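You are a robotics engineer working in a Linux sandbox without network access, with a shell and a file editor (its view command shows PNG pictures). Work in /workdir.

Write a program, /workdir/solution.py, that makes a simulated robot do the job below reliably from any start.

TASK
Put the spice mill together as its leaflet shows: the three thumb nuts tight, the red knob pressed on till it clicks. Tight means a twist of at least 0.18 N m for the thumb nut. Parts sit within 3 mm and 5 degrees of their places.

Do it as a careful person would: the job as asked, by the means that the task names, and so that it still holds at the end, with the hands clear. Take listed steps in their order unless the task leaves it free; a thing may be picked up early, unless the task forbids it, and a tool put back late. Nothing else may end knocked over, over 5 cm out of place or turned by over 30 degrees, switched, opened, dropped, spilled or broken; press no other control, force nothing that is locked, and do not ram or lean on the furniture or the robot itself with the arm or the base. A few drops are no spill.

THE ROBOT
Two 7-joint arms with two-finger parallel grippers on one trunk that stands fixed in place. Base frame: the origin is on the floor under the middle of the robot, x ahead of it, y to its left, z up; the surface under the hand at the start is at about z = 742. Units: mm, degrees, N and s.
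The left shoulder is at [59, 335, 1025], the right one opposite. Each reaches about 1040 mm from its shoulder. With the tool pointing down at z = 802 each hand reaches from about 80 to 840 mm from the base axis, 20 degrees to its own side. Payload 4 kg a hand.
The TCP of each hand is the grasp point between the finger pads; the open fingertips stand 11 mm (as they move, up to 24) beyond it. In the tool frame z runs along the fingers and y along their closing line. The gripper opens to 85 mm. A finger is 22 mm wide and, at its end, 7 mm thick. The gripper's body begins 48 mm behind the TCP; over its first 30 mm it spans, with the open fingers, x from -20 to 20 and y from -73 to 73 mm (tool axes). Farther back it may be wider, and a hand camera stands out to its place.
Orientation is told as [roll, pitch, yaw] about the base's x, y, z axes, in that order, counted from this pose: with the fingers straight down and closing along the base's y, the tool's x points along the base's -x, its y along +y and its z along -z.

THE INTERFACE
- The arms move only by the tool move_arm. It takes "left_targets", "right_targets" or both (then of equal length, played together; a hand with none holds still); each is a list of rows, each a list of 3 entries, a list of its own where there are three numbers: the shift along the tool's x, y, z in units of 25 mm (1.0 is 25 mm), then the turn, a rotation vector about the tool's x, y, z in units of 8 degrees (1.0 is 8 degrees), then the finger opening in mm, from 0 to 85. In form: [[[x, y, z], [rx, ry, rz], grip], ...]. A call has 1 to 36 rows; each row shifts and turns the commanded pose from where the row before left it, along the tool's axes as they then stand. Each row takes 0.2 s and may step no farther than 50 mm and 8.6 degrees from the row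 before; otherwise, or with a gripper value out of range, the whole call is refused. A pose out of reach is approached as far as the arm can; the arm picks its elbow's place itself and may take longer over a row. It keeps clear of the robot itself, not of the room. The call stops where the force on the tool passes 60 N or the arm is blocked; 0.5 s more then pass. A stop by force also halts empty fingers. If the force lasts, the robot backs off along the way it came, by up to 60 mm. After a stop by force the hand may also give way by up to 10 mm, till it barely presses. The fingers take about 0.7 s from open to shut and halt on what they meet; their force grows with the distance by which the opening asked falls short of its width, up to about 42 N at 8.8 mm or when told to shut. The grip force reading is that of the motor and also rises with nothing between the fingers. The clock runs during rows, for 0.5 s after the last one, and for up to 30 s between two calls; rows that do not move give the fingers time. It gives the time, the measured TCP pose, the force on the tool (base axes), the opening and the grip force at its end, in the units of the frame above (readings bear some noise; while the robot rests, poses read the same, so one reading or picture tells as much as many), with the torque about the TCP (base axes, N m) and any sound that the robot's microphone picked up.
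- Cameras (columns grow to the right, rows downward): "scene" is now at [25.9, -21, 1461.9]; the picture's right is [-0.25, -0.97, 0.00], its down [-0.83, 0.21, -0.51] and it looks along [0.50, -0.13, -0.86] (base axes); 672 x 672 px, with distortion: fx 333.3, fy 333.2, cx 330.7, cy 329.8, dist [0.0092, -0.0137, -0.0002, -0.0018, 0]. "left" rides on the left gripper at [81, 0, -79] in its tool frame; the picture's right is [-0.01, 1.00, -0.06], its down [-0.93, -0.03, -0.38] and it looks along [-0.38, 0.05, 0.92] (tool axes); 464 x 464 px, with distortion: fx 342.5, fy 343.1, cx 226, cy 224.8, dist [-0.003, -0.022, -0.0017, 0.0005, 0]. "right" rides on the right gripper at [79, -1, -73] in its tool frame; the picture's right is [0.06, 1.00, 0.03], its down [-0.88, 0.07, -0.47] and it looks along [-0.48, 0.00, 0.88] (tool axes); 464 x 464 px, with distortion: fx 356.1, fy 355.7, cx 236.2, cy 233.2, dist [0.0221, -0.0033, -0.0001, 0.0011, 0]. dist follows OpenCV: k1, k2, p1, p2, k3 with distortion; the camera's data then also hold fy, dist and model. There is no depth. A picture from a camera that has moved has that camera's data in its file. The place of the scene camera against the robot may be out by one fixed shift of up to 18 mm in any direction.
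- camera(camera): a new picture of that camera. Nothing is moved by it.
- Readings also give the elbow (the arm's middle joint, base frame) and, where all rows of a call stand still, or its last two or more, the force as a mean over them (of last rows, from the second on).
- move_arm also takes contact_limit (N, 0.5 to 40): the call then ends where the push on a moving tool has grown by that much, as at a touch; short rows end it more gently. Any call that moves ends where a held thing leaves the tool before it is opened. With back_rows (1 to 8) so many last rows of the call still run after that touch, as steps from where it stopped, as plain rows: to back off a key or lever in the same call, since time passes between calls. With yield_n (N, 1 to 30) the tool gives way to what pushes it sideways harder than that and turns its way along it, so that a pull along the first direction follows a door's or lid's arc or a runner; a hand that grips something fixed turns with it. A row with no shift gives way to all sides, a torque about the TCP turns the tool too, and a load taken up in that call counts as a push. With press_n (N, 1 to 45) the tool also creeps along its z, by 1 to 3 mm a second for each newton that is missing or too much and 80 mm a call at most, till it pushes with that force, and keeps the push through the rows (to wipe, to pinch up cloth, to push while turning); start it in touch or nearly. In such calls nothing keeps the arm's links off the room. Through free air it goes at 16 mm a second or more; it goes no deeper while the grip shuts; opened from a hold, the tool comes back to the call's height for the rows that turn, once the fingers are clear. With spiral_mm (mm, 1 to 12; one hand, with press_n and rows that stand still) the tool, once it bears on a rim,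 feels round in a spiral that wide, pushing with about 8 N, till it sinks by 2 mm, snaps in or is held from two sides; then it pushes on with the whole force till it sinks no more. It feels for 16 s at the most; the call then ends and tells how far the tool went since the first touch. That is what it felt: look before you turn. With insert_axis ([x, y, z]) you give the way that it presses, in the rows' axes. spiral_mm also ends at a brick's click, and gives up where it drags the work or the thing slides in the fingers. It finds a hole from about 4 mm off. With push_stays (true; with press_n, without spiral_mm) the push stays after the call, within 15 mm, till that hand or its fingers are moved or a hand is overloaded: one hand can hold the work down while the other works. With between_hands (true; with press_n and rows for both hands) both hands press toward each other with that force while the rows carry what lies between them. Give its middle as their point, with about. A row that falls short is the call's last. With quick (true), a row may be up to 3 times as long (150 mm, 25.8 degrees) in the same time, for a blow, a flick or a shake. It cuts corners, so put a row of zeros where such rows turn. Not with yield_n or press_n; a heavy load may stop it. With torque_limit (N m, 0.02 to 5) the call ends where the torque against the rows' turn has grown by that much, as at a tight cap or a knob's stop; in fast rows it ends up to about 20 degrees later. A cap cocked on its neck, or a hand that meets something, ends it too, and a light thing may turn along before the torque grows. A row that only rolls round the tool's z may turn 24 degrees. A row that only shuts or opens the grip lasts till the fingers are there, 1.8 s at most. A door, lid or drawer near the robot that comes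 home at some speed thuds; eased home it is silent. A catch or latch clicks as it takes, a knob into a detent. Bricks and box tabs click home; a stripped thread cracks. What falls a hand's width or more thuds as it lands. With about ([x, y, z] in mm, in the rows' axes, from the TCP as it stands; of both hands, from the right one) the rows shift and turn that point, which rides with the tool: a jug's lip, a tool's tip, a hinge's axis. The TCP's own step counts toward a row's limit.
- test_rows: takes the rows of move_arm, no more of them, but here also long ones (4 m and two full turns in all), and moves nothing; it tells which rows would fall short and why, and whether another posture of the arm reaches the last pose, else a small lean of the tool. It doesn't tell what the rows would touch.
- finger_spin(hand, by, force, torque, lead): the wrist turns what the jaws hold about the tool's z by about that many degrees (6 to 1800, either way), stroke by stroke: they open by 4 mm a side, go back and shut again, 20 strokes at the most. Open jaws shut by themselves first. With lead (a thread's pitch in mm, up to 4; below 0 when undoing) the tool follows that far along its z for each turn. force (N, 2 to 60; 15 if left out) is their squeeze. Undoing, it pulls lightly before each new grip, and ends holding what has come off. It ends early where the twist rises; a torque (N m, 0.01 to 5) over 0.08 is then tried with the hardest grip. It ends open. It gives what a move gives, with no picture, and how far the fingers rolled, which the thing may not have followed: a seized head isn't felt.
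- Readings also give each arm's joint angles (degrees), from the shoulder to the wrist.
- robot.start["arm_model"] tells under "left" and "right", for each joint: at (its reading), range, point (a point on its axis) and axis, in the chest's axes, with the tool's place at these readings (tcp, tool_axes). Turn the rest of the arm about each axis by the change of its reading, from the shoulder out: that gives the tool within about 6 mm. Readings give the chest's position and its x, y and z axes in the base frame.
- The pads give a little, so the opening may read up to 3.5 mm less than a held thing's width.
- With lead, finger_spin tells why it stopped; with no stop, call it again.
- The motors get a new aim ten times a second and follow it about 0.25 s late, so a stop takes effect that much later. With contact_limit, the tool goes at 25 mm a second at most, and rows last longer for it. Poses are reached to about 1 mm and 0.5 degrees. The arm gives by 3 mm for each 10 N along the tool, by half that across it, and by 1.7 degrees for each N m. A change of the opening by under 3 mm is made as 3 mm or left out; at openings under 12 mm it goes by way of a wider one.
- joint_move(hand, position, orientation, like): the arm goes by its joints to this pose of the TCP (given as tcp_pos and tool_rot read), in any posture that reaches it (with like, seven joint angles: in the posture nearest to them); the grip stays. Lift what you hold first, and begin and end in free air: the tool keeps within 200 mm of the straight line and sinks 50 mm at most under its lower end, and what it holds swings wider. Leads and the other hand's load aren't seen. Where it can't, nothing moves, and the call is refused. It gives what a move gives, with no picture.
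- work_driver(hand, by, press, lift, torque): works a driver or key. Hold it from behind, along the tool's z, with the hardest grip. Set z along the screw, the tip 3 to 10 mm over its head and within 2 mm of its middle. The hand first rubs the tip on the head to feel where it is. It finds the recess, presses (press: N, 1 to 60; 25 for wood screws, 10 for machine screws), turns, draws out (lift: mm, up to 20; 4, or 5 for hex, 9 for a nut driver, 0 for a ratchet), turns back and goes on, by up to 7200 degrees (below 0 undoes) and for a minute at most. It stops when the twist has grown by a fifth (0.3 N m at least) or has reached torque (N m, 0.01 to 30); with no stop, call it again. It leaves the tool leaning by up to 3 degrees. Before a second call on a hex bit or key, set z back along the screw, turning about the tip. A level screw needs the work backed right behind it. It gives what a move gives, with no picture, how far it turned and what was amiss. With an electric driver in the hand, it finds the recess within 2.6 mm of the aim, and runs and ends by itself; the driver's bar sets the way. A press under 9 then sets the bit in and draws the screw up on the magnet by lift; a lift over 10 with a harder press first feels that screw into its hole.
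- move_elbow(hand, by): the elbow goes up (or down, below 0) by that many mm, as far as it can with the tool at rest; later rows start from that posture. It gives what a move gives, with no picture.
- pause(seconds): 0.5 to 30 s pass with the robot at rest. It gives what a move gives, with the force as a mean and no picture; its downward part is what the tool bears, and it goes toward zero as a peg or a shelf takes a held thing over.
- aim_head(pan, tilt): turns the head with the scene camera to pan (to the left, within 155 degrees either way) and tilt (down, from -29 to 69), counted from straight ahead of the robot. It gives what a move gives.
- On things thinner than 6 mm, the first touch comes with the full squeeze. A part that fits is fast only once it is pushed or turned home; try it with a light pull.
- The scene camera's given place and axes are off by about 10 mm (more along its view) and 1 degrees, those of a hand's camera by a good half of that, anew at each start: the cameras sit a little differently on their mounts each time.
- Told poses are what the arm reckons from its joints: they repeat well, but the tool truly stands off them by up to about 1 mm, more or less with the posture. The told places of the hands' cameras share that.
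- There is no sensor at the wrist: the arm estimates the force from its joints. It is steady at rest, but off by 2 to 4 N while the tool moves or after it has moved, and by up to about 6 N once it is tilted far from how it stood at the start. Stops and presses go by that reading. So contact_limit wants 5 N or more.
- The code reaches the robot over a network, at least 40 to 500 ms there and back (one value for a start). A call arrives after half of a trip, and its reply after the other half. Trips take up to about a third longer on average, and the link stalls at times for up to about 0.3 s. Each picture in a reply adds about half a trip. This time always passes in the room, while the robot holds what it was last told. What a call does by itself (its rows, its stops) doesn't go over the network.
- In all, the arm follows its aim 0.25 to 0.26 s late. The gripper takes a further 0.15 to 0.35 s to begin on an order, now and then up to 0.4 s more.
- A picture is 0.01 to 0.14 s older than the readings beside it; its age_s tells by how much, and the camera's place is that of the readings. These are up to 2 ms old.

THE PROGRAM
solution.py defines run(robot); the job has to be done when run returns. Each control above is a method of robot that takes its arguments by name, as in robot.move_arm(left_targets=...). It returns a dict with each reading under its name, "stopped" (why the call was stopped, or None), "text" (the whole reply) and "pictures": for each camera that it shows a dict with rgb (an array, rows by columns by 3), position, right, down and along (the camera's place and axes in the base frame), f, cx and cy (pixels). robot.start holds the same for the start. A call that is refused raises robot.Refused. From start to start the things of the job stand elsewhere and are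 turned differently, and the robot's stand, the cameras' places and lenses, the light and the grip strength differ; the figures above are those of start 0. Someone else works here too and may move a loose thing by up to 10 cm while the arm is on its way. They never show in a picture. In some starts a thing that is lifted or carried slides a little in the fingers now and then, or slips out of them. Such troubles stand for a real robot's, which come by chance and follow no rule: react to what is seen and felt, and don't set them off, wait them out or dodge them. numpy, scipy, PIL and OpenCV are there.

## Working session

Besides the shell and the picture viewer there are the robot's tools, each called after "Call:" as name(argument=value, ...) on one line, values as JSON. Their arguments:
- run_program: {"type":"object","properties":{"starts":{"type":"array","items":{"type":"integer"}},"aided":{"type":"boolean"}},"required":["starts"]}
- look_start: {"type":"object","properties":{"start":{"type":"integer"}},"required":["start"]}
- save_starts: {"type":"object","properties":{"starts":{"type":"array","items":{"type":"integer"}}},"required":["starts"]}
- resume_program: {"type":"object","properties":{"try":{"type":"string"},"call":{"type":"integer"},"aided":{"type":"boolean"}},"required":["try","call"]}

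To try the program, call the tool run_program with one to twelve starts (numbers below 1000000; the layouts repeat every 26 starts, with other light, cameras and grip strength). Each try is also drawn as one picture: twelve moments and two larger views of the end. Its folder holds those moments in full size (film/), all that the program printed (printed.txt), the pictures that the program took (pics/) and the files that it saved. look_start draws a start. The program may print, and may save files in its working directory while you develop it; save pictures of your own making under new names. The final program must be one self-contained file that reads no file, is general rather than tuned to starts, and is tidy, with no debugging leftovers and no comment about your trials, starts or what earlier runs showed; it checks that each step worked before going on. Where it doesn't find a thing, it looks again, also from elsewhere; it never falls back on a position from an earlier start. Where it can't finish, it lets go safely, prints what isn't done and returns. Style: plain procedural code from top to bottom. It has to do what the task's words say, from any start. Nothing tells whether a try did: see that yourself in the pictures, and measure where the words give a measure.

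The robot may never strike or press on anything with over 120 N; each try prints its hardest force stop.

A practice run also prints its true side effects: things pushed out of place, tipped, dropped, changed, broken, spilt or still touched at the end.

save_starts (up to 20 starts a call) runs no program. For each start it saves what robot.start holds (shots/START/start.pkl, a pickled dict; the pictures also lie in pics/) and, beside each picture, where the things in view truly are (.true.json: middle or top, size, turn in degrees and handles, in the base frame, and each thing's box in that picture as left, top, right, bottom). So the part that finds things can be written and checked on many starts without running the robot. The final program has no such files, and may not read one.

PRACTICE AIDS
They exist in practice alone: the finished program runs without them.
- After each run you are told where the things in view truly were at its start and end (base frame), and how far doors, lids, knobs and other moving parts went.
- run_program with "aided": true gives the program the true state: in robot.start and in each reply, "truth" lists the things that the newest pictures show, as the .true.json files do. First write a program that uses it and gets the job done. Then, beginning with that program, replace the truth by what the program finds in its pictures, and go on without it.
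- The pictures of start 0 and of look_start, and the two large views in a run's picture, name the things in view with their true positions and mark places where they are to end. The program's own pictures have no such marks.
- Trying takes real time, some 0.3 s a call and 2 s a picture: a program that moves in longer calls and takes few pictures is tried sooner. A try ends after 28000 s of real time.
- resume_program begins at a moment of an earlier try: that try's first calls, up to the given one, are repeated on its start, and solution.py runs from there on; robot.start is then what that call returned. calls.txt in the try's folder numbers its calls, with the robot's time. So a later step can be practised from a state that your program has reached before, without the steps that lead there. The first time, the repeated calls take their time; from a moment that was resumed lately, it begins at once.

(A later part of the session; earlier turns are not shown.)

```bash
cd /workdir && cat src/g_room.py
```

```text
# ---------------------------------------------------------------- keeping clear

@functools.cache
def hand_points(opening):
    """Points all over the hand and wrist (tool frame), so close that the spindle cannot pass between them."""
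    solids = finger_solids(opening) + [
        box(-20, 20, -66 - opening / 12, 66 + opening / 12, -100, -48), box(-34, 34, -40, 40, -100, -78),
        box(-56, -35, -17, 17, -128, -88), box(38, 102, -19, 19, -122, -80), box(-46, 75, -46, 46, -175, -130),
        box(-48, 48, -48, 48, -360, -175)]
    points = []
    for s in solids:
        gap = 4 if s.high[2] > 0 else 6.5
        ticks = [np.linspace(a, b, int((b - a) / gap) + 2) for a, b in zip(s.low, s.high)]
        block = np.array(list(itertools.product(*ticks)))
        points.append(block[((block == s.low) | (block == s.high)).any(1)])
    return np.vstack(points)


def besides(*left_out):
    return [thing for thing in now.things if thing.pose is not None and all(thing is not one for one in left_out)]


def height_map(things, margin):
    heights = np.zeros(MAP.shape[:2], np.float32)
    hulls = [apply(sized(thing.pose), solid.hull) for thing in things for solid in SHAPES[thing.kind].solids]
    for hull in sorted(hulls, key=lambda points: points[:, 2].max()):
        fill_hull(heights, cells(hull), float(hull[:, 2].max() - now.table))
    return cv2.dilate(heights, disc(margin))


def headroom(heights, points):
    return (points[:, 2] - now.table - sample(heights, cells(points)[None], cv2.INTER_NEAREST)[0]).min()


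def fit_leaflet(views, guess, shifts, yaws, sizes):
    tried = []
    for yaw, size in itertools.product(yaws, sizes):
        T = sized(turned_about(guess, guess[:3, 3], yaw * UP), size)
        score, shift = slide([sighting(view, LEAFLET, inverse(eye_pose(view)) @ T) for view in views], shifts)
        tried.append((score, shifted(T, shift)))
    return best_first(tried)[0]


def chart_leaflet(views):
    """Find the leaflet roughly with the scene camera, then exactly in these views."""
    for hand in HANDS:
        park(hand)
    now.reply = now.robot.aim_head(pan=0, tilt=45)
    now.mount['scene'] = now.told_mount['scene'] = pose()
    scene = make_view('scene', now.robot.camera(camera='scene')['pictures']['scene'], 0)
    T = pose((830, 0, now.table), turn(-90 * UP) @ turn((70, 0, 0)))
    anywhere = np.array(list(itertools.product(range(-200, 201, 8), range(-560, 561, 8), [0])))
    _, T = fit_leaflet([scene], T, anywhere, range(-18, 19, 3), np.linspace(0.88, 1.12, 9))
    _, T = fit_leaflet(views, T, grid(75, 2.5), range(-8, 9), np.linspace(0.93, 1.07, 13))
    score, T = fit_leaflet(views, T, grid(3, 1), np.linspace(-1, 1, 7), np.linspace(0.99, 1.01, 7))
    say('leaflet', score, T[:3, 3], bearing(T[:3, 0]), 420 * norm(T[:3, 0]), true_of('leaflet', T[:3, 3]))
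    if score > 0.3:
        now.leaflet = T @ pose(R=turn((-70, 0, 0))) @ pose((0, 96, 0))


def leaflet_gaps(points):
    """How far each of the points lies outside the leaflet."""
    x, y, z = np.moveaxis(apply(np.linalg.inv(now.leaflet), points), -1, 0)
    return np.maximum(abs(x) - 210, 0.94 * (abs(y) - 96) + 0.342 * z)


def chart_room(bare):
    """Whatever is neither bare table nor a known thing is in the way; it is taken to rise steeply from its outline."""
    leaflet = sum(15 * (leaflet_gaps(map_points(height)) < 18) for height in range(0, 345, 15))
    free = (bare | (height_map(besides(), 20) + leaflet > 0)).astype(np.uint8)
    free = cv2.morphologyEx(cv2.morphologyEx(free, cv2.MORPH_CLOSE, disc(4)), cv2.MORPH_OPEN, disc(12))
    slopes = (1 - free) * 15 + 2.7 * cv2.distanceTransform(1 - free, cv2.DIST_L2, 3) * CELL
    now.clutter = np.float32(np.maximum(leaflet, np.minimum(slopes, np.where(MAP[..., 0] > 780, 300, 70))))


def obstacles():
    """The heights to stay over; a thing that was lost may be anywhere near where it was last seen."""
    unsure = [(norm(MAP - thing.last_seen[:2]) < 200) * np.float32(175 if thing is now.body else 60)
              for thing in now.things if thing.pose is None and thing.last_seen is not None]
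    return np.max([height_map(besides(now.carried), 20), now.clutter, *unsure], axis=0)


def off_leaflet(hand, T, points):
    """The nearest pose on the same level at which these points (tool frame) are well clear of the leaflet."""
    nearby = (within_reach(hand, shifted(T, step)) for step in sorted(grid(80, 10), key=norm))
    return next((S for S in nearby if leaflet_gaps(apply(S, points)).min() > 32), T)


def travel(hand, goal, load=None, step=30):
    """Go to a pose, rising over whatever is on the way. `load` holds the carried points in the tool frame."""
    points = hand_points(round(max(float(reading(hand, 'opening')), now.grip[hand])))
    if load is not None:
        points = np.vstack([points, load])
    heights, start = obstacles(), off_leaflet(hand, now.aim[hand], points)
    path = [start] + swing_path(hand, start, off_leaflet(hand, goal, points), step)
    needed = np.array([max(S[2, 3] + 22 - headroom(heights, apply(S, points)) for S in line_path(A, B, 8))
                       for A, B in zip(path[:1] + path, path[1:] + path[-1:])])
    needed = np.maximum(needed, min(path[0][2, 3], goal[2, 3]) if load is not None else [T[2, 3] for T in path])
    levels = np.minimum(np.maximum.accumulate(needed), np.maximum.accumulate(needed[::-1])[::-1])
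    marks = [within_reach(hand, shifted(T, (level - T[2, 3]) * UP)) for T, level in zip(path, levels)]
    marks = [now.aim[hand], *marks, within_reach(hand, goal)]
    stop = play(hand, [T for A, B in zip(marks, marks[1:]) for T in line_path(A, B, step + 8)], rest=2)
    if stop:
        now.failed += [] if 'left the tool' in stop else [(hand, goal)]
        raise Setback(f'the {hand} hand did not get where it should: {stop}')
    raise_elbow(hand)


def rest_pose(hand):
    return pose((480, 520 * SIDE[hand], now.table + 280), hand_axes(0))


def park(hand):
    untangle(hand)
    if apart(now.aim[hand], rest_pose(hand))[0] > 20:
        travel(hand, rest_pose(hand), step=40)
        if elbow_drift(hand) > 20:
            unwind(hand, rest_pose(hand))


def untangle(hand):
    """If the elbow has swung far aside or the wrist has flipped over, go high and back to the side by the joints."""
    if elbow_drift(hand) > 60 or reading(hand, 'joint angles')[5] < 0:
        high = shifted(rest_pose(hand), 50 * UP)
        straight(hand, within_reach(hand, shifted(tool(hand), max(0, (high - tool(hand))[2, 3]) * UP)))
        unwind(hand, high)


def make_way_for(hand):
    park(HANDS[hand == 'left'])
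    untangle(hand)


# ---------------------------------------------------------------- looking around

SURVEY = {'left': [(450, 380), (755, 380), (755, 210), (755, 40), (450, 40), (450, 210)],
          'right': [(450, -450), (755, -450), (755, -290), (755, -130), (450, -130), (450, -290)]}
SURVEY_OFFSETS = [(0, 0), (-70, 80), (40, -80)]
PARTS = ('hopper', 'drawer', 'cover', 'ring', 'crank', 'knob', 'nut', 'nut', 'nut', 'cone', 'sleeve')


def look_down(hand, place, height=330):
    """A picture of a place on the table from as nearly over it as the camera gets."""
    make_way_for(hand)
    now.grip[hand] = 85.0
    eye = np.r_[np.clip(place[0], 380, 715), place[1], now.table + height]
    slant = np.clip(bearing((height, place[0] - eye[0])), -8, 14)
    R = hand_axes(0, angle_between(now.mount[hand][:3, 2], UP) + slant)
    travel(hand, pose(eye - R @ now.mount[hand][:3, 3], R), step=40)
    return snap(hand)


def survey(offset=(0, 0)):
    return [look_down(hand, np.add(place, offset)) for hand in HANDS for place in SURVEY[hand]]


def viewpoints(hand, target, distance):
    """Poses in reach and clear of everything from which the hand's camera sees the target from several sides."""
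    heights, poses = obstacles(), []
    for side, lean in ((-100, 0), (-35, 28), (20, -12), (100, 10), (70, 50), (35, 55), (0, 50), (-35, 55), (-70, 50)):
        R = hand_axes(bearing(target - shoulder(hand)) + side, lean)
        for _ in range(4):
            T = pose(target - R @ apply(now.mount[hand], (0, -25, distance)), R)
            rise = max(0, 30 - headroom(heights, apply(T, hand_points(85))))
            T = within_reach(hand, shifted(T, rise * UP))
            R = T[:3, :3]
        sight_line = np.linspace(target, (T @ now.mount[hand])[:3, 3])
        poses += [T] if np.isfinite(strain(hand, T)) and rise < 180 and leaflet_gaps(sight_line).min() > 0 else []
    return poses[:4]


def look_around(target, distance=200, hands=HANDS):
    """Pictures of a place from several sides, by the hand that gets round it best."""
    plans = {hand: viewpoints(hand, target, distance) for hand in hands}
    hand = max(hands, key=lambda hand: len(plans[hand]) - norm(tool(hand)[:3, 3] - target) / 1000)
    make_way_for(hand)
    now.grip[hand], views = 85.0, []
    for T in plans[hand]:
        travel(hand, T, step=40)
        views.append(snap(hand))
    return views


def check_camera(hand):
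    """Fit the camera's mount to its own fingers, over a plain piece of table. Returns the pictures."""
    for place in SURVEY[hand][::-1]:
        views = [look_down(hand, np.add(place, (80, 0)))]
        play(hand, [], rest=5)
        now.told_mount[hand] = inverse(tool(hand)) @ snap(hand).tool @ now.told_mount[hand]
        for opening in (55, 25):
            set_grip(hand, opening)
            views.append(snap(hand))
        set_grip(hand, 85)
        if fit_to_fingers(hand, views) > 0.55:
            return views
    raise GiveUp(f'the {hand} camera does not show its fingers clearly')


def forget_moved(views):
    """Give up the place of each loose thing that these views ought to show but do not."""
    for thing in besides(now.carried):
        if thing.seat is None:
            framed = showing(views, thing.kind, thing.pose)
            seen = [sight(view, thing.kind, thing.pose, besides(thing)) for view in framed]
            seen = [one for one in seen if len(one.points) > 0.7 * one.whole]
            if seen and slide(seen, grid(2, 0.5))[0] < 0.6 * FOUND[thing.kind]:
                lose(thing)


def find_missing(views):
    """Look in these views for each part, as it usually lies or on its other end."""
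    for thing in now.things:
        if thing.pose is None:
            rests = RESTS[thing.kind]
            on_end = [rest for rest in rests[1:] if thing.kind in ROUND and rest[1] % 180 == 0]
            found = search(thing.kind, rests[:1] + on_end, views)
            if found and found[0][0] > FOUND[thing.kind]:
                thing.pose = found[0][1]


def take_stock():
    """Calibrate the cameras, then find the body, its size, the table's height and every part."""
    finger_views = [view for hand in HANDS for view in check_camera(hand)]
    views = []
    for offset in SURVEY_OFFSETS:
        views += survey(offset)
        score, body, scale, _ = size_up_body(views)
        if score > FOUND['body']:
            break
    else:
        raise GiveUp("the mill's body is nowhere to be seen")
    now.body.pose, now.scale, now.table = body, scale, body[2, 3]
    close = [view for hand in HANDS[::-1] for view in look_around(apply(body, (0, 0, 70)), 235, [hand])]
    _, now.body.pose, now.scale, now.mount = fit_body(body, scale, close + showing(views, 'body', body), finger_views)
    now.table = now.body.pose[2, 3]
    chart_leaflet(views)
    bare = bare_table(views)
    find_missing(views)
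    chart_room(bare)
    for thing in now.things:
        if thing.pose is None:
            pick_out(thing, views)
            chart_room(bare)


def lose(thing, last_seen=None):
    thing.last_seen = middle(thing.kind, thing.pose) if last_seen is None else last_seen
    thing.pose = None
    if thing is now.body:
        move_body_to(None)
    else:
        thing.seat = None


def nearer_hand(place):
    return min(HANDS, key=lambda hand: norm((place - shoulder(hand))[:2]))


def inspect(kind, found):
    """Look closely at the best of the finds. Gives the pose of the way of lying that fits best, if any fits."""
    place, others = middle(kind, found[0][1]), besides()
    views = look_around(place, 235 if kind == 'body' else 190)
    if not views:
        return None
    score, T = best_first([home_in(kind, T, views, others, (-10, 0, 10))
                           for _, T in found if norm(middle(kind, T) - place) < 20])[0]
    if kind != 'body':
        askew = fit_leaning(kind, T, views, others)
        score, T = askew if askew[0] > score + 0.05 and apart(askew[1], T)[1] > 5 else (score, T)
    say('inspect', kind, score, tilt_of(T), true_off(kind, T))
    return T if score > 0.75 * FOUND[kind] else None


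def pick_out(thing, views):
    """Find a thing that may lie any way up, or on the mill, by close looks at what these views suggest."""
    floors = [0] if now.body.pose is None else [0, LEDGE * now.scale, DECK * now.scale]
    found = best_first([find for floor in floors for find in search(thing.kind, RESTS[thing.kind], views, floor)])
    say('finds', [(round(s, 2), np.round(middle(thing.kind, T)).tolist(), round(tilt_of(T))) for s, T in found[:6]])
    for _ in range(3):
        if found and thing.pose is None:
            thing.pose = inspect(thing.kind, found)
            found = [find for find in found if norm(middle(thing.kind, find[1]) - middle(thing.kind, found[0][1])) > 20]


def find_again(thing):
    """Search where the thing was last seen, then all over the table."""
    for offset in [None] * (thing.last_seen is not None) + SURVEY_OFFSETS:
        views = survey(offset) if offset else [look_down(nearer_hand(thing.last_seen), thing.last_seen[:2] + step, 310)
                                               for step in ((-110, 0), (0, -70), (0, 70))]
        forget_moved(views)
        pick_out(thing, views)
        if thing.pose is not None:
            return move_body_to(now.body.pose)
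    raise GiveUp(f'the {thing.kind} is nowhere to be seen')
```

```bash
cd /workdir && cat src/h_handling.py
```

```text
# ---------------------------------------------------------------- choosing a grip

# Where an upright part is held: the point between the pads, its width there, the lowest height that a
# fingertip may have on it, and the leans of the hand with which it can be fitted, the best first.
GRIPS = {'drawer': ((0, -24, 20), 57.2, 6, (0, -12, 12)),
         'ring': ((0, 0, 14), 39.8, 5.5, (28, 36)),
         'cone': ((0, 0, 26), 19.8, 16, (28, 36)),
         'sleeve': ((0, 0, 28), 15.8, 14, (28, 16, 36)),
         'hopper': ((0, 0, 47), 58.6, 33, (28, 16, 36)),
         'cover': ((0, 0, 15), 28.0, 10, (10, 0)),
         'crank': ((0, 0, 6), 21.6, 1.5, (0, 10, -10)),
         'nut': ((0, 0, 9), 25.6, 3.5, (0,)),
         'knob': ((0, 0, 23.5), 25.6, 14, (0, 12)),
         'body': ((0, 0, 100), 10.0, 80, (28, 36))}
# Where a part is held that has fallen on its head, or a flat one on its side.
WAISTS = {'drawer': (0, 0, 17), 'ring': (0, 0, 4), 'cone': (0, 0, 3), 'sleeve': (0, 0, 12), 'hopper': (0, 0, 12),
          'cover': (0, 0, 6.5), 'crank': (0, 0, 5), 'nut': (0, 0, 6.5), 'knob': (0, 0, 22)}
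# Where a long part is held when it lies too far out for the usual grip, and by how much the hand is turned for it.
ENDS = {'drawer': [((0, 39.2, 28), 3.0, 12, 90)],
        'crank': [((PIN_X, 0, 17), 5.6, 8.5, 90), ((PIN_X, 0, 5), 13.2, 1.5, 0)]}


def tilt_of(T):
    return angle_between(T[:3, 2], UP)


def holds(kind, T, anyhow):
    """Where a part at pose T can be held: the point, the lowest z for a fingertip, the width and the hand's heading."""
    def breadth(heading):
        return np.ptp(SHAPES[kind].solids[0].hull @ (hand_axes(heading)[:, 1] @ T[:3, :3]))

    def across(axis):
        return bearing(axis) + np.array([90, 270])

    (point, width, lowest, _), fallen = GRIPS[kind], tilt_of(T) > 20
    floor = underside(kind, T) + 1.8 if fallen else T[2, 3] + lowest * now.scale
    if kind in ENDS:
        narrow_ways = T[:3, 0 if kind == 'drawer' else 1], T[:3, 2]
        headings = across(min(narrow_ways, key=lambda axis: abs(axis[2])))
    elif abs(T[2, 2]) > 0.94:
        headings = bearing(T[:3, 0]) + np.arange(0, 360, 45 if fallen else 15)
    else:
        headings = across(T[:3, 2]) + 90
        if anyhow and kind in ROUND:
            yield from ((SHAPES[kind].middle, floor, breadth(heading) - 2, heading) for heading in across(T[:3, 2]))
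    if anyhow and not fallen:
        for (end, thickness, lowest, twist), heading in itertools.product(ENDS.get(kind, []), headings):
            yield end, T[2, 3] + lowest * now.scale, thickness, heading + twist
    by_waist = tilt_of(T) > (20 if kind in ENDS else 130)
    for heading in headings:
        yield (WAISTS[kind], floor, breadth(heading), heading) if by_waist else (point, floor, width, heading)


def grips(kind, T, leans, anyhow):
    """The ways to take a part at pose T: (tool pose in its frame, width, cost). `anyhow` admits awkward ones."""
    corners = (0, 6) if anyhow or tilt_of(T) > 20 else (0,)
    skews = (0, -18, 18) if anyhow and kind in ROUND and abs(T[2, 2]) < 0.5 else (0,)
    ways = itertools.product(holds(kind, T, anyhow), enumerate(leans), corners, (9, 4) if anyhow else (9,), skews)
    for (point, floor, width, heading), (rank, lean), corner, bite, skew in ways:
        point, width, R = apply(sized(T), point), width * now.scale, hand_axes(heading + skew, lean)
        bite = min(bite, (point[2] - floor - (11 - corner) * abs(R[2, 0])) / -R[2, 2])
        at = pose(point - R @ (-corner * np.sign(R[2, 0]), 0, fingertip(width) - bite), R)
        ears_hidden = 3 * (R[:, 1] @ T[:3, 1]) ** 2 if kind == 'hopper' else 0
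        if bite > 0:
            yield inverse(T) @ at, width, 0.3 * rank + max(0, 3 - bite) / 2 + corner / 6 + abs(skew) / 3 + ears_hidden


def hand_cost(hand, T, opening, maps, anyhow=False):
    """What speaks against this pose of the hand, reached from above; infinite if it cannot be taken."""
    if T[2, 2] > -0.42 or np.isinf(cost := strain(hand, T) + strain(hand, shifted(T, 70 * UP))):
        return np.inf
    points = apply(T, hand_points(round(opening)))
    (close, wide), gap = (headroom(heights, points) for heights in maps), leaflet_gaps(points).min()
    failures = sum(who == hand and apart(T, at)[0] < 120 and apart(T, at)[1] < 20 for who, at in now.failed)
    if close < 0.5 or gap < (-6 if anyhow else 8) or failures > 2:
        return np.inf
    cost += max(0, 15 - gap) + 4 * failures
    return cost / 2 + 6 * abs(T[2, 1]) + np.clip(-wide / 4, 0, 1.5) + np.clip(-headroom(now.clutter, points) / 2, 0, 20)


def no_cost(hand, at):
    return 0


def best_move(thing, T, goals, leans, work_cost=no_cost, anyhow=False):
    """The cheapest way for one hand to carry a part from pose T to one of the goals, or None."""
    maps = [height_map(besides(thing), margin) for margin in (2, 8)]
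    takes, best, lowest = [], None, np.inf
    for (grip, width, cost), hand, spare in itertools.product(grips(thing.kind, T, leans, anyhow), HANDS, (16, 8)):
        merit = -cost - (16 - spare) / 8 - hand_cost(hand, T @ grip, min(85, width + spare), maps, anyhow)
        takes.append((merit, hand, grip, width, spare))
    for merit, hand, grip, width, spare in best_first(takes):
        for goal in goals if -merit < lowest else []:
            cost = work_cost(hand, goal @ grip) - merit
            cost += hand_cost(hand, goal @ grip, width + 8, maps) if cost < lowest else 0
            if cost < lowest:
                lowest = cost
                best = SimpleNamespace(hand=hand, grip=grip, width=width, spare=spare, goal=goal, cost=cost,
                                       way_out=None, match=0.0, kept=True)
    return best


# ---------------------------------------------------------------- taking and putting down

def move_body_to(T):
    now.body.pose = T
    for thing in now.things:
        if thing.seat is not None:
            thing.pose = None if T is None else T @ thing.seat


def ease(hand, T, step=2.5, rest=0):
    """Go to a pose slowly. Tells whether it was reached; a touch counts once it comes twice at the same place."""
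    for _ in range(6):
        before = tool(hand)
        if not straight(hand, T, step, rest=rest, contact_limit=6):
            break
        if apart(before, tool(hand))[0] < 1.2:
            break
        step = 1.0
    return apart(T, tool(hand))[0] < 2


def look_at(thing, views):
    """Measure a loose thing that the hand is about to take."""
    kind, others = thing.kind, besides(thing)
    score, T = home_in(kind, thing.pose, views[-1:], others, reach=5)
    if score < 0.6 * FOUND[kind]:
        lose(thing)
        raise Setback(f'the {kind} is no longer where it was')
    yaw = 0.01 if kind in ROUND and abs(T[2, 2]) > 0.94 else 3
    _, thing.pose = refine(kind, T, views, others, (3, 3, 0.5, 0.01, 0.01, yaw))


def grasp(thing, move):
    """Look at the thing closely and grip it. Notes how it sits in the hand as `move.held`."""
    hand = move.hand
    make_way_for(hand)
    now.grip[hand] = 85.0
    travel(hand, off_leaflet(hand, shifted(thing.pose @ move.grip, 70 * UP), hand_points(85)))
    views = []
    for rise, step in ((25, 5), (0, 2.5)):
        views.append(snap(hand))
        look_at(thing, views)
        if rise:
            set_grip(hand, move.width + move.spare)
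        if not ease(hand, shifted(thing.pose @ move.grip, rise * UP), step, rest=2):
            now.failed.append((hand, thing.pose @ move.grip))
            lose(thing)
            raise Setback(f'the hand met something beside the {thing.kind}')
    settle(hand, thing.pose @ move.grip)
    set_grip(hand, max(0, move.width - 12))
    now.carried, now.move, move.held = thing, move, inverse(tool(hand)) @ thing.pose
    axis = move.held[:3, 2]
    if abs(axis[1]) < 0.5:
        move.held = turned_about(move.held, fingertip(move.width) * UP, swing_onto(axis, axis * [1, 0, 1]))
    check_hold(thing, move)


def take(thing, move):
    grasp(thing, move)
    straight(move.hand, shifted(now.aim[move.hand], 30 * UP), 8, rest=2)
    measure_hold(thing, move)


def holding(move):
    return -5 < reading(move.hand, 'opening') - move.width < 3


def check_hold(thing, move):
    if not holding(move):
        raise Setback(f'the {thing.kind} is not in the fingers')


def measure_hold(thing, move):
    """Measure how the part sits in the fingers. It counts as having slid only if that fits clearly better."""
    check_hold(thing, move)
    kind, view = thing.kind, snap(move.hand)
    T, axes = view.tool @ move.held, turn((bearing(view.tool[:3, 1]) - 90) * UP)
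    yaw = 0.01 if kind in ROUND and abs(T[2, 2]) > 0.94 else 2
    if kind == 'hopper':
        _, T = home_in(kind, T, [view], [], range(-15, 16), 0)
    stayed, tried = refine(kind, T, [view], [], (1, 1, 0.1, 0.1, 0.1, yaw)), []
    shifts = (grid(7, 0.5)[:, :2] * [0.4, 1] + [0, 7]) @ [axes[:, 0], -UP]
    for swing in range(-12, 13, 3):
        guess = turned_about(stayed[1], apply(view.tool, 15 * UP), swing * axes[:, 1])
        score, shift = slide([sight(view, kind, guess, [])], shifts)
        tried.append((score - abs(swing) / 300, shifted(guess, shift)))
    spread = (1, 0.3, 1, 0.01, 1, 2 if kind == 'hopper' else 0.01)
    slid = refine(kind, best_first(tried)[0][1], [view], [], spread, (3, 2, 2), axes)
    say('   hold', kind, move.match, stayed[0], slid[0], middle(kind, slid[1]) - middle(kind, T), apart(slid[1], T)[1])
    move.match, T = slid if slid[0] > max(stayed[0] + 0.17, 0.7 * move.match) else stayed
    move.held = inverse(view.tool) @ T
    return view


def has_slid(thing, move):
    held, usual = move.held, move.match
    measure_hold(thing, move)
    return max(apart(held, move.held)) > 3 or move.match < 0.5 * usual


def carry(thing, move, T):
    travel(move.hand, T @ inverse(move.held), apply(sized(move.held), SHAPES[thing.kind].edges[:, :3]), 20)
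    check_hold(thing, move)


def lift(hand):
    straight(hand, shifted(now.aim[hand], 45 * UP), 10)


def let_go(thing, move, T):
    set_grip(move.hand, move.width + 8)
    now.carried, thing.pose = None, T
    lift(move.hand)


def free_spots(thing, avoid):
    """Places on the bare table with room for the part, the handiest first."""
    taken = (height_map(besides(thing), 0) + height_map([now.body], 25) + now.clutter + avoid) > 0
    room = cv2.distanceTransform(np.uint8(~taken), cv2.DIST_L2, 3) * CELL - SHAPES[thing.kind].radius * now.scale
    reach = np.maximum(*(norm(MAP - shoulder(hand)[:2]) for hand in HANDS))
    merit = (np.minimum(room, 50) / 20 - norm(MAP - thing.pose[:2, 3]) / 250 - np.clip(reach - 650, 0, 100) / 100
             - np.maximum(0, 440 - MAP[..., 0]) / 40)
    merit[(room < 18) | (abs(MAP[..., 0] - 560) > 190) | (abs(MAP[..., 1]) > 480)] = -np.inf
    for _ in range(40):
        cell = np.unravel_index(merit.argmax(), merit.shape)
        if np.isfinite(merit[cell]):
            yield MAP[cell]
        merit[norm(MAP - MAP[cell]) < 50] = -np.inf


def righted(kind, T):
    """Sets of axes to put a part down with, the best first: upright, turned part of the way, or only swung round."""
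    R, tilt = T[:3, :3], tilt_of(T)
    axes = [unit(np.cross(R[:, 2], UP))] if tilt < 160 else [R @ turn(yaw * UP)[:, 0] for yaw in range(0, 360, 45)]
    angles = [105, 90] if tilt > 130 else [tilt]
    for angle in angles + [55, 40] * (tilt > 60 and kind in ('drawer', 'crank')) + [0] * (tilt > 20):
        choices = [turn(yaw * UP) @ turn(angle * axis) @ R for axis in axes for yaw in range(0, 360, 15)]
        yield [R for R in choices if abs(R[2, 2]) > 0.94 or abs(bearing(R[:, 2])) > (110 if angle else 150)]
    if tilt > 20:
        yield choices


def plan_shift(thing, usable, avoid):
    """A move to a free spot, if possible one where the part can be righted or, once upright, `usable` holds."""
    def promising(T):
        if tilt_of(T) < 5:
            return usable(T)
        return best_move(thing, T, [resting(kind, R, middle(kind, T), 4) for R in next(righted(kind, T))], leans)

    kind, fallen = thing.kind, tilt_of(thing.pose) > 20
    leans, drops = ((40, 50, -30, -40, 60, 0), (0.5, 4, 10)) if fallen else ((0, 15, 30, 45, -15), (0.5,))
    ways = itertools.product((False, True), righted(kind, thing.pose), drops, (True, False))
    for anyhow, choices, drop, choosy in ways:
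        spots = 0
        for spot in free_spots(thing, avoid):
            goals = [resting(kind, R, spot, drop) for R in choices]
            if choosy and kind not in ROUND and tilt_of(goals[0]) < 5:
                goals = list(filter(usable, goals))
            move = goals and best_move(thing, thing.pose, goals, leans + (22, 55, 62) * anyhow, anyhow=anyhow)
            if move and (not choosy or promising(move.goal)):
                return move
            if (spots := spots + (move is None)) == 8:
                break
    return None


def set_down(thing, move):
    carry(thing, move, shifted(move.goal, 25 * UP))
    measure_hold(thing, move)
    ease(move.hand, move.goal @ inverse(move.held), 2)
    let_go(thing, move, resting(thing.kind, move.goal[:3, :3], middle(thing.kind, move.goal)))
    if tilt_of(move.goal) > 5:
        lose(thing)


def shift(thing, usable=lambda T: True, avoid=0):
    """Put a part elsewhere on the table, or else a neighbour that keeps the hand from it."""
    loose = [(-apart(other.pose, thing.pose)[0], other) for other in besides(now.body) if other.seat is None]
    for other in [other for nearness, other in best_first(loose) if nearness > -170]:
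        around = 0 if other is thing else norm(MAP - thing.pose[:2, 3]) < 160
        move = plan_shift(other, usable if other is thing else lambda T: True, avoid + around)
        if move:
            take(other, move)
            return set_down(other, move)
    raise GiveUp(f'no hand can get at the {thing.kind}')


def locate():
    for thing in now.things * 3:
        if thing.pose is None:
            find_again(thing)


def fetch(kind, base, places, work_cost):
    """Pick up such a part with a grip that can take it to one of the places, given in the frame of `base`."""
    def direct(thing, T):
        return tilt_of(T) < 20 and best_move(thing, T, base.pose @ places, GRIPS[kind][3], work_cost)

    for _ in range(6):
        locate()
        loose = [thing for thing in now.things if thing.kind == kind and thing.seat is None]
        moves = [(-move.cost - apart(thing.pose, move.goal)[0] / 300, thing, move)
                 for thing in loose if (move := direct(thing, thing.pose))]
        if moves:
            _, thing, move = best_first(moves)[0]
            move.base, move.place = base, inverse(base.pose) @ move.goal
            take(thing, move)
            return thing, move
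        shift(loose[0], functools.partial(direct, loose[0]), work_area(now.body.pose) * (kind == 'drawer'))
    raise GiveUp(f'the {kind} cannot be held the way it has to go on')


def recover():
    """After a setback: put back what is still held, note what was lost, and lift the hands clear."""
    thing, move = now.carried, now.move
    if thing and holding(move) and thing is not now.body:
        if move.way_out is not None:
            straight(move.hand, move.way_out, 4)
        move.goal = shifted(thing.pose, 0.5 * UP)
        set_down(thing, move)
    elif thing:
        now.carried = None
        lose(thing, tool(move.hand)[:3, 3])
    for hand in HANDS:
        if tool(hand)[2, 3] < now.table + 230:
            set_grip(hand, reading(hand, 'opening') + 10)
            straight(hand, within_reach(hand, shifted(tool(hand), 70 * UP)), 8)
        raise_elbow(hand)
```

```bash
cd /workdir && cat src/i_steps.py src/j_run.py
```

```text
# ---------------------------------------------------------------- a place to work

def on_mill(x, y, z, yaw=0):
    return pose(np.multiply((x, y, z), now.scale), turn(yaw * UP))


def work_area(site):
    """The cells that the body crosses on its way to this site, and those over which its drawer goes in there."""
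    area = fill_hull(np.zeros(MAP.shape[:2], np.uint8), cells(apply(sized(site), box(-55, 55, -180, -60, 0, 0).hull)))
    if apart(site, now.body.pose)[0] > 1:
        ends = [apply(sized(T), box(-110, 110, -95, 75, 0, 0).hull) for T in (site, now.body.pose)]
        fill_hull(area, cells(np.vstack(ends)))
    return area


def standing_in(area):
    def edges(thing):
        return cells(apply(sized(thing.pose), SHAPES[thing.kind].edges[:, :3]))

    return [thing for thing in besides(now.body) if sample(area, edges(thing)[None], cv2.INTER_NEAREST).any()]


def site_cost(site):
    """What speaks against building the mill here: the arms' strain at its pins and slot, and what has to be moved."""
    pins = apply(sized(site), [(STUD_X, 0, 200), (-STUD_X, 0, 200), (0, 0, 265), (PIN_X, 0, 275)])
    slot = [site @ pose((0, y * now.scale, 40), hand_axes(270)) for y in (-135, -70)]
    strains = [min(strain(hand, pose(point, hand_axes(0))) for hand in HANDS) for point in pins]
    strains += min(([strain(hand, shifted(T, 75 * UP)) for T in slot] for hand in HANDS), key=max)
    if max(strains) > 1.9 or leaflet_gaps(apply(slot[0], hand_points(85))).min() < 10:
        return np.inf
    area, way = work_area(site), apart(site, now.body.pose)[0]
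    return (np.square(strains).sum() + 3 * (way > 1) + way / 100 + 2 * len(standing_in(area))
            + np.count_nonzero(area * now.clutter) / 30)


def make_room():
    """Slide the body to where the hands can work on it, and clear the table before the drawer's slot."""
    locate()
    sites = [shifted(now.body.pose, step) for step in grid(300, 20)]
    site = min((T for T in sites if T[0, 3] >= min(430, now.body.pose[0, 3])), key=site_cost)
    for _ in PARTS:
        stays = apart(site, now.body.pose)[0] < 1
        in_the_way = [thing for thing in standing_in(work_area(site)) if not (stays and thing.kind == 'drawer')]
        if in_the_way:
            shift(in_the_way[0], avoid=work_area(site))
        elif stays:
            return
        else:
            slide_body(site)
            site = now.body.pose if np.isfinite(site_cost(now.body.pose)) else site
    raise Setback('there is no room to work')


def slide_body(site):
    """Draw the body over the table by its spindle, bearing part of its weight."""
    move = best_move(now.body, now.body.pose, [site], GRIPS['body'][3])
    if not move:
        raise GiveUp("no hand can get at the mill's body")
    grasp(now.body, move)
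    raised, goal = shifted(now.aim[move.hand], 3 * UP), site @ inverse(move.held)
    play(move.hand, [raised, *line_path(raised, shifted(goal, 3 * UP), 5), goal], rest=2)
    check_hold(now.body, move)
    let_go(now.body, move, tool(move.hand) @ move.held)
    views = look_around(apply(now.body.pose, (0, 0, 70)), 235)
    confirm(now.body, *home_in('body', now.body.pose, views, besides(now.body), range(-20, 21, 2), 8))


def confirm(thing, score, T):
    """Take a new measurement of the body or of a part on it, if the pictures bear it out."""
    if score < 0.6 * FOUND[thing.kind]:
        lose(now.body)
        raise Setback(f'the {thing.kind} is not where it should be')
    if thing is now.body:
        move_body_to(T)
    else:
        thing.pose, thing.seat = T, inverse(now.body.pose) @ T


# ---------------------------------------------------------------- fitting parts

ANY_YAW = range(0, 360, 15)


def tool_for(move, rise=0.0):
    """The tool's pose with the held part this much over its place on the mill."""
    return shifted(move.base.pose @ move.place @ inverse(move.held), rise * UP)


def height_left(move):
    return (tool(move.hand) - tool_for(move))[2, 3]


def measure(base, views):
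    """Find the body, or a part on it, anew in these pictures."""
    hiding = besides(base, now.carried)
    if now.carried:
        hiding += [SimpleNamespace(kind=now.carried.kind, pose=view.tool @ now.move.held) for view in views]
    guesses = (base.pose, home_in(base.kind, base.pose, views, hiding, range(-6, 7, 2))[1])
    fits = [refine(base.kind, guess, views, hiding, (3, 3, 1, 0.01, 0.01, 2)) for guess in guesses]
    confirm(base, *best_first(fits)[0])


def hover(poses, opening, work_cost=no_cost):
    """Bring an empty hand over the easiest of these poses (body frame) and find the body from there."""
    locate()
    maps = [height_map(besides(*[thing for thing in now.things if thing.kind in ('nut', 'knob')]), m) for m in (2, 8)]

    def cost(choice):
        hand, T = choice[0], now.body.pose @ choice[1]
        gap, twist = apart(T, tool(hand))
        return hand_cost(hand, T, opening, maps) + work_cost(hand, T) + gap / 1000 + twist / 600

    hand, at = choice = min(itertools.product(HANDS, poses), key=cost)
    if np.isinf(cost(choice)):
        raise GiveUp('the mill is out of reach')
    make_way_for(hand)
    now.grip[hand] = 85.0
    travel(hand, shifted(now.body.pose @ at, 70 * UP))
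    views = [snap(hand)]
    measure(now.body, views)
    set_grip(hand, opening)
    return hand, at, views


def straddle(hand, T):
    """Let the open fingers down on both sides of a part on the mill."""
    if not ease(hand, T, 4):
        raise Setback('the fingers met something on the mill')
    settle(hand, T)


def fitted(kind, x=None):
    """The part of this kind that is on the mill, if need be at this x, or None."""
    return next((thing for thing in now.things if thing.kind == kind and thing.seat is not None
                 and (x is None or abs(thing.seat[0, 3] - x) < 20)), None)


def thread_on(thing, move, pin_top, enough):
    """Bring the part over its pin, measure both with the same camera, and let it down."""
    rise = pin_top * now.scale - move.place[2, 3]
    back = -unit(tool_for(move)[:3, 0] * [1, 1, 0])
    carry(thing, move, shifted(move.base.pose @ move.place, (rise + 45) * UP + 25 * back))
    views = [measure_hold(thing, move)]
    straight(move.hand, tool_for(move, rise + 40))
    check_hold(thing, move)
    straight(move.hand, tool_for(move, rise + 10), 8, rest=3)
    if holding(move):
        measure(move.base, views + [measure_hold(thing, move)])
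        move.way_out = tool_for(move, rise + 25)
        settle(move.hand, tool_for(move, rise + 3), move.held[:3, 3], 0.25)
        lower(thing, move, enough)
    move.kept = holding(move)


def lower(thing, move, enough):
    """Let the part down till it is no more than `enough` over its place, feeling for the hole if it sticks."""
    for attempt in range(4):
        if attempt:
            play(move.hand, [], rest=3, press_n=8, spiral_mm=3, insert_axis=(-now.aim[move.hand][2, :3]).tolist())
            aside = (tool(move.hand) - tool_for(move))[:3, 3] * [1, 1, 0]
            move.place = shifted(move.place, aside @ move.base.pose[:3, :3])
        if holding(move):
            ease(move.hand, tool_for(move), 2.5 if height_left(move) > 30 else 1.2)
        say('   left', height_left(move))
        if attempt and holding(move) and has_slid(thing, move):
            break
        if height_left(move) < enough or not holding(move):
            return
    raise Setback(f'the {thing.kind} does not go on')


def gap_of(thing, views, leeway=0.7):
    """How far a part on the mill stands out from its seat; infinite if the pictures do not show it there."""
    axes = now.body.pose[:3, :3] @ turn((90, 0, 0)) if thing.kind == 'drawer' else np.eye(3)
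    others, guess = besides(thing), shifted(thing.pose, 3 * axes[:, 2])
    shifts = np.array(list(itertools.product(*[(-leeway, 0, leeway)] * 2, np.arange(-6, 10, 0.3))))
    _, shift = slide([sight(view, thing.kind, guess, others) for view in views], shifts @ axes.T)
    spread = (leeway / 2, leeway / 2, 2, 0.01, 0.01, 0.3)
    score, T = refine(thing.kind, shifted(guess, shift), views, others, spread, (3, 2, 2), axes)
    gap = (T - thing.pose)[:3, 3] @ axes[:, 2]
    say('   gap', thing.kind, (T - thing.pose)[:3, 3] @ axes, score)
    if score < 0.22:
        return np.inf
    thing.pose = shifted(T, -gap * axes[:, 2])
    return gap


def check_seat(thing, slack):
    """Make sure that a part sits where it was put, looking from several sides if one picture leaves doubt."""
    locate()
    hand = min(HANDS, key=lambda hand: apart(tool(hand), thing.pose)[0])
    if now.move.kept and gap_of(thing, [snap(hand)]) < slack:
        return
    views = look_around(middle(thing.kind, thing.pose))
    measure(now.body, views)
    if gap_of(thing, views) > slack:
        score, T = fit_leaning(thing.kind, thing.pose, views, besides(thing))
        say('   askew', score, tilt_of(T), true_off(thing.kind, T))
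        if apart(T, thing.pose)[0] > slack or score < 0.22:
            lose(thing)
            thing.pose = T if score > 0.75 * FOUND[thing.kind] else None
            raise Setback(f'the {thing.kind} does not sit where it should')


def stack(kind, height, drop, yaws=ANY_YAW):
    """Thread a part on the spindle and let it go `drop` over its seat."""
    def work_cost(hand, at):
        return strain(hand, shifted(at, (SPINDLE_TOP - height + 40) * UP)) / 2

    if not fitted(kind):
        thing, move = fetch(kind, now.body, [on_mill(0, 0, height + drop, yaw) for yaw in yaws], work_cost)
        thread_on(thing, move, SPINDLE_TOP, 3.5)
        thing.seat = on_mill(0, 0, height, bearing(move.place[:3, 0]))
        let_go(thing, move, now.body.pose @ thing.seat)
    check_seat(fitted(kind), 3.5)


# ---------------------------------------------------------------- the drawer

DRAWER_STARTED, DRAWER_HOME, PULL_END, PUSH_FROM = -55, -4.7, -56.3, -124


def start_drawer():
    """Slide the drawer into its slot as far as the fingers allow."""
    def work_cost(hand, at):
        return strain(hand, shifted(at, 60 * UP - 45 * now.body.pose[:3, 1]))

    thing, move = fetch('drawer', now.body, [on_mill(0, DRAWER_STARTED, LEDGE + 1.6)], work_cost)
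    carry(thing, move, now.body.pose @ on_mill(0, -30, 185))
    views = [snap(move.hand)]
    carry(thing, move, now.body.pose @ on_mill(0, -105, 75))
    measure(now.body, views + [measure_hold(thing, move)])
    move.way_out = shifted(tool_for(move), -41 * now.scale * now.body.pose[:3, 1])
    straight(move.hand, shifted(move.way_out, 12 * UP), 10)
    settle(move.hand, move.way_out)
    ease(move.hand, tool_for(move))
    check_hold(thing, move)
    if apart(tool(move.hand), tool_for(move))[0] > 8:
        now.failed.append((move.hand, tool_for(move)))
        raise Setback('the drawer does not go in')
    thing.seat = on_mill(0, DRAWER_STARTED, LEDGE)
    let_go(thing, move, now.body.pose @ thing.seat)


def shut_drawer():
    """Push the drawer home by its pull, with the shut fingers."""
    def work_cost(hand, at):
        return strain(hand, shifted(at, 65 * now.body.pose[:3, 1]))

    if not fitted('drawer'):
        start_drawer()
    pushing = [pose(on_mill(0, PUSH_FROM, 22)[:3, 3], R) @ pose((-edge, 0, -fingertip(0)))
               for R, edge in ((hand_axes(270), -11), (hand_axes(90, 28), 11))]
    hand, at, _ = hover(pushing, 0, work_cost)
    home = shifted(at, (0, (DRAWER_HOME + PULL_END - PUSH_FROM) * now.scale, 0))
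    ease(hand, now.body.pose @ at, 5)
    ease(hand, now.body.pose @ shifted(home, (0, 3.5, 0)), 2)
    short = (home - inverse(now.body.pose) @ tool(hand))[1, 3]
    say('drawer short', short)
    straight(hand, now.body.pose @ at)
    straight(hand, shifted(now.body.pose @ at, 70 * UP))
    if short > 5:
        raise Setback('the drawer sticks')
    fitted('drawer').seat = on_mill(0, DRAWER_HOME, LEDGE)
    move_body_to(now.body.pose)
    set_grip(hand, 85)
    check_seat(fitted('drawer'), 3.5)


# ---------------------------------------------------------------- the thumb nuts

PITCH = 1.0


def rolled(T, angle):
    return moved_by(T, (0, 0, 0, 0, 0, angle))


def rolling(T, start, end):
    return [rolled(T, angle) for angle in np.linspace(start, end, int(abs(end - start) / 23.5) + 2)[1:]]


def swing_at(x):
    """How far the hand may roll either way over a stud; beside the hopper its knuckles have little room."""
    return 35 if x else 58


def rolling_cost(x, hand, at):
    """Beside the hopper the fingers have to close across the mill, best with the camera on the outer side."""
    outward = np.sign(x) * at[:3, 0] @ now.body.pose[:3, 0]
    if x and abs(outward) < 0.99:
        return np.inf
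    return max(strain(hand, rolled(at, side * swing_at(x))) for side in (1, -1)) + 1.5 * (outward < 0)


def set_nut(x, height, stud_top):
    """Put a nut on its stud and start it on the thread."""
    places = [on_mill(x, 0, height, yaw) for yaw in ANY_YAW]
    thing, move = fetch('nut', now.body, places, functools.partial(rolling_cost, x))
    thread_on(thing, move, stud_top, 8.5)
    if move.kept:
        straight(move.hand, tool_for(move, height_left(move) - 0.7), 1)
        play(move.hand, rolling(now.aim[move.hand], 0, swing_at(x)))
    thing.seat = on_mill(x, 0, height)
    let_go(thing, move, now.body.pose @ thing.seat)


def over_nut(x):
    """Bring open fingers over a nut on the mill. Returns the hand, its pose about the seated nut and its pictures."""
    width = GRIPS['nut'][1] * now.scale
    seat = fitted('nut', x).seat[:3, 3] + (fingertip(width) + 3.5 * now.scale) * UP
    poses = [pose(seat, hand_axes(yaw)) for yaw in ANY_YAW]
    hand, at, views = hover(poses, width + 10, functools.partial(rolling_cost, x))
    return hand, now.body.pose @ at, views


def screw_on(x, height, stud_top):
    """Put a nut on its stud and turn it in light strokes till the pictures show that it sinks no more."""
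    if not fitted('nut', x):
        set_nut(x, height, stud_top)
    nut, swing, width = fitted('nut', x), swing_at(x), GRIPS['nut'][1] * now.scale
    check_seat(nut, 13)
    hand, at, views = over_nut(x)
    gap = gap_of(nut, views)
    straight(hand, rolled(shifted(at, 35 * UP), swing))
    for attempt in range(12):
        straddle(hand, rolled(shifted(at, np.clip(gap - 0.5, 0, 10) * UP), swing))
        here, strokes = now.aim[hand], int(np.clip(gap / PITCH * 180 / swing, 4, 8))
        stroke = [*rolling(here, 0, -2 * swing), None, width - 2, *rolling(here, -2 * swing, 0), None, width + 8]
        if play(hand, stroke * strokes, rest=3):
            raise Setback('the hand met something while it turned the nut')
        before, seen = gap, gap_of(nut, [snap(hand)], 0.01 if attempt else 0.7)
        gap = seen if np.isfinite(seen) else min(gap, 8) - 1
        if attempt and gap < 3 and before - seen < 0.4 * PITCH * strokes * swing / 180:
            return lift(hand)
    raise Setback('the nut does not go down')


def tighten(x):
    """Turn a nut with the hardest grip till the twist has shown three times that it is tight."""
    hand, at, _ = over_nut(x)
    straddle(hand, at)
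    proofs = 0
    for angle, torque in [(2 * swing_at(x), 0.33), (40, 0.25), (40, 0.25)] * 8:
        straight(hand, rolled(at, -angle / 2))
        now.reply = now.robot.finger_spin(hand=hand, by=angle, force=60, torque=torque, lead=PITCH)
        now.aim[hand], now.grip[hand] = tool(hand), float(min(85, reading(hand, 'opening')))
        proofs += 'twist' in (now.reply['stopped'] or '')
        if proofs == 3:
            straight(hand, at)
            return lift(hand)
    raise Setback('the nut does not get tight')


def square_crank():
    """The top nut drags the crank round by its play on the spindle; fingers shut about its arm turn it back."""
    crank, width = fitted('crank'), 13.2 * now.scale
    point = on_mill(60, 0, 134)[:3, 3] + fingertip(width) * UP
    hand, at, _ = hover([pose(point, hand_axes(yaw)) for yaw in (0, 180)], 32)
    straddle(hand, now.body.pose @ at)
    play(hand, [*np.linspace(32, width - 2, 6)[1:], None, None, None, 32], rest=3)
    lift(hand)
    set_grip(hand, 85)
    measure(crank, [snap(hand)])
    say('   crank', bearing(crank.seat[:3, 0]))
    if abs(bearing(crank.seat[:3, 0])) > 4:
        raise Setback('the crank does not lie along the mill')


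# ---------------------------------------------------------------- the knob

def press(hand, forces):
    """Push down ever harder. Tells whether something clicked."""
    for force in forces:
        play(hand, [], rest=6, press_n=force)
        if any(sound in (now.reply.get('heard') or '') for sound in ('snap', 'click')):
            return True
    return False


def set_knob():
    """Put the knob on the crank's pin and push it as hard as the grip holds."""
    crank = fitted('crank')
    thing, move = fetch('knob', crank, [on_mill(PIN_X, 0, 7.3, yaw) for yaw in ANY_YAW], no_cost)
    thread_on(thing, move, PIN_TOP, 9.0)
    now.clicked = move.kept and press(move.hand, [17])
    thing.seat = crank.seat @ move.place
    let_go(thing, move, now.body.pose @ thing.seat)


def click_knob():
    """Put the knob on; unless it clicks at once, press on it with the shut fingers."""
    if not fitted('knob'):
        set_knob()
    knob = fitted('knob')
    check_seat(knob, 4 if now.clicked else 12)
    if not now.clicked:
        top = apply(sized(knob.seat), (0, 0, 32.5)) + fingertip(0) * UP
        hand, at, _ = hover([pose(top, hand_axes(yaw)) for yaw in ANY_YAW], 0)
        ease(hand, shifted(now.body.pose @ at, -2 * UP))
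        now.clicked = press(hand, [25, 35, 45])
        lift(hand)
    if not now.clicked:
        raise Setback('the knob does not click')


# ---------------------------------------------------------------- the whole job

STEPS = [('finding the parts', take_stock),
         ('making room for the work', make_room),
         ('putting the drawer in', shut_drawer),
         ('fitting the ring', stack, 'ring', 61.5, 3),
         ('fitting the cone', stack, 'cone', 61.5, 4),
         ('fitting the sleeve', stack, 'sleeve', 91.6, 2),
         ('fitting the hopper', stack, 'hopper', 61.5, 1.2, (0, 180)),
         ('screwing the first nut on', screw_on, -STUD_X, 67.0, STUD_TOP),
         ('tightening the first nut', tighten, -STUD_X),
         ('screwing the second nut on', screw_on, STUD_X, 67.0, STUD_TOP),
         ('tightening the second nut', tighten, STUD_X),
         ('fitting the cover', stack, 'cover', 111.3, 1.2),
         ('fitting the crank', stack, 'crank', 131.3, 0.7, (0,)),
         ('screwing the top nut on', screw_on, 0, 141.6, SPINDLE_TOP),
         ('squaring the crank', square_crank),
         ('tightening the top nut', tighten, 0),
         ('pressing the knob on', click_knob),
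         ('checking that the top nut is still tight', tighten, 0)]


def begin(robot):
    now.robot, now.reply, now.carried, now.move = robot, robot.start, None, None
    now.aim = {hand: tool(hand) for hand in HANDS}
    now.grip = {hand: 85.0 for hand in HANDS}
    now.told_mount = {hand: inverse(tool(hand)) @ camera_pose(robot.start['pictures'][hand]) for hand in HANDS}
    now.mount = dict(now.told_mount)
    now.wood = {hand: [] for hand in HANDS}
    now.scale, now.table = 1.0, 742.0
    now.leaflet, now.clutter = pose(), np.zeros(MAP.shape[:2], np.float32)
    now.things = [SimpleNamespace(kind=kind, pose=None, seat=None, last_seen=None) for kind in ('body',) + PARTS]
    now.body = now.things[0]


def carry_out(step, *arguments):
    now.failed = []
    for attempt in range(7):
        try:
            if attempt:
                recover()
            return step(*arguments)
        except (Setback, now.robot.Refused) as setback:
            print(f'Setback: {setback}')
    raise GiveUp('it went wrong too often')


def withdraw():
    """Set down whatever is held on what is under it, and take both hands away."""
    if now.carried and holding(now.move):
        hand = now.move.hand
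        ease(hand, shifted(tool(hand), (now.table + 25 - tool(hand)[2, 3]) * UP), 4)
        let_go(now.carried, now.move, tool(hand) @ now.move.held)
    recover()
    for hand in sorted(HANDS, key=lambda hand: abs(tool(hand)[1, 3])):
        try:
            park(hand)
        except (Setback, now.robot.Refused) as setback:
            print(f'Setback: {setback}')


def run(robot):
    begin(robot)
    for done, (name, *step) in enumerate(STEPS):
        try:
            carry_out(*step)
        except Exception as reason:  # whatever the reason, the hands still have to let go
            print(f'Stopped at {name}: {reason}. Not done:', ', '.join(entry[0] for entry in STEPS[done:]))
            break
    else:
        print('The mill is put together: the three nuts are tight and the knob has clicked.')
    withdraw()
```

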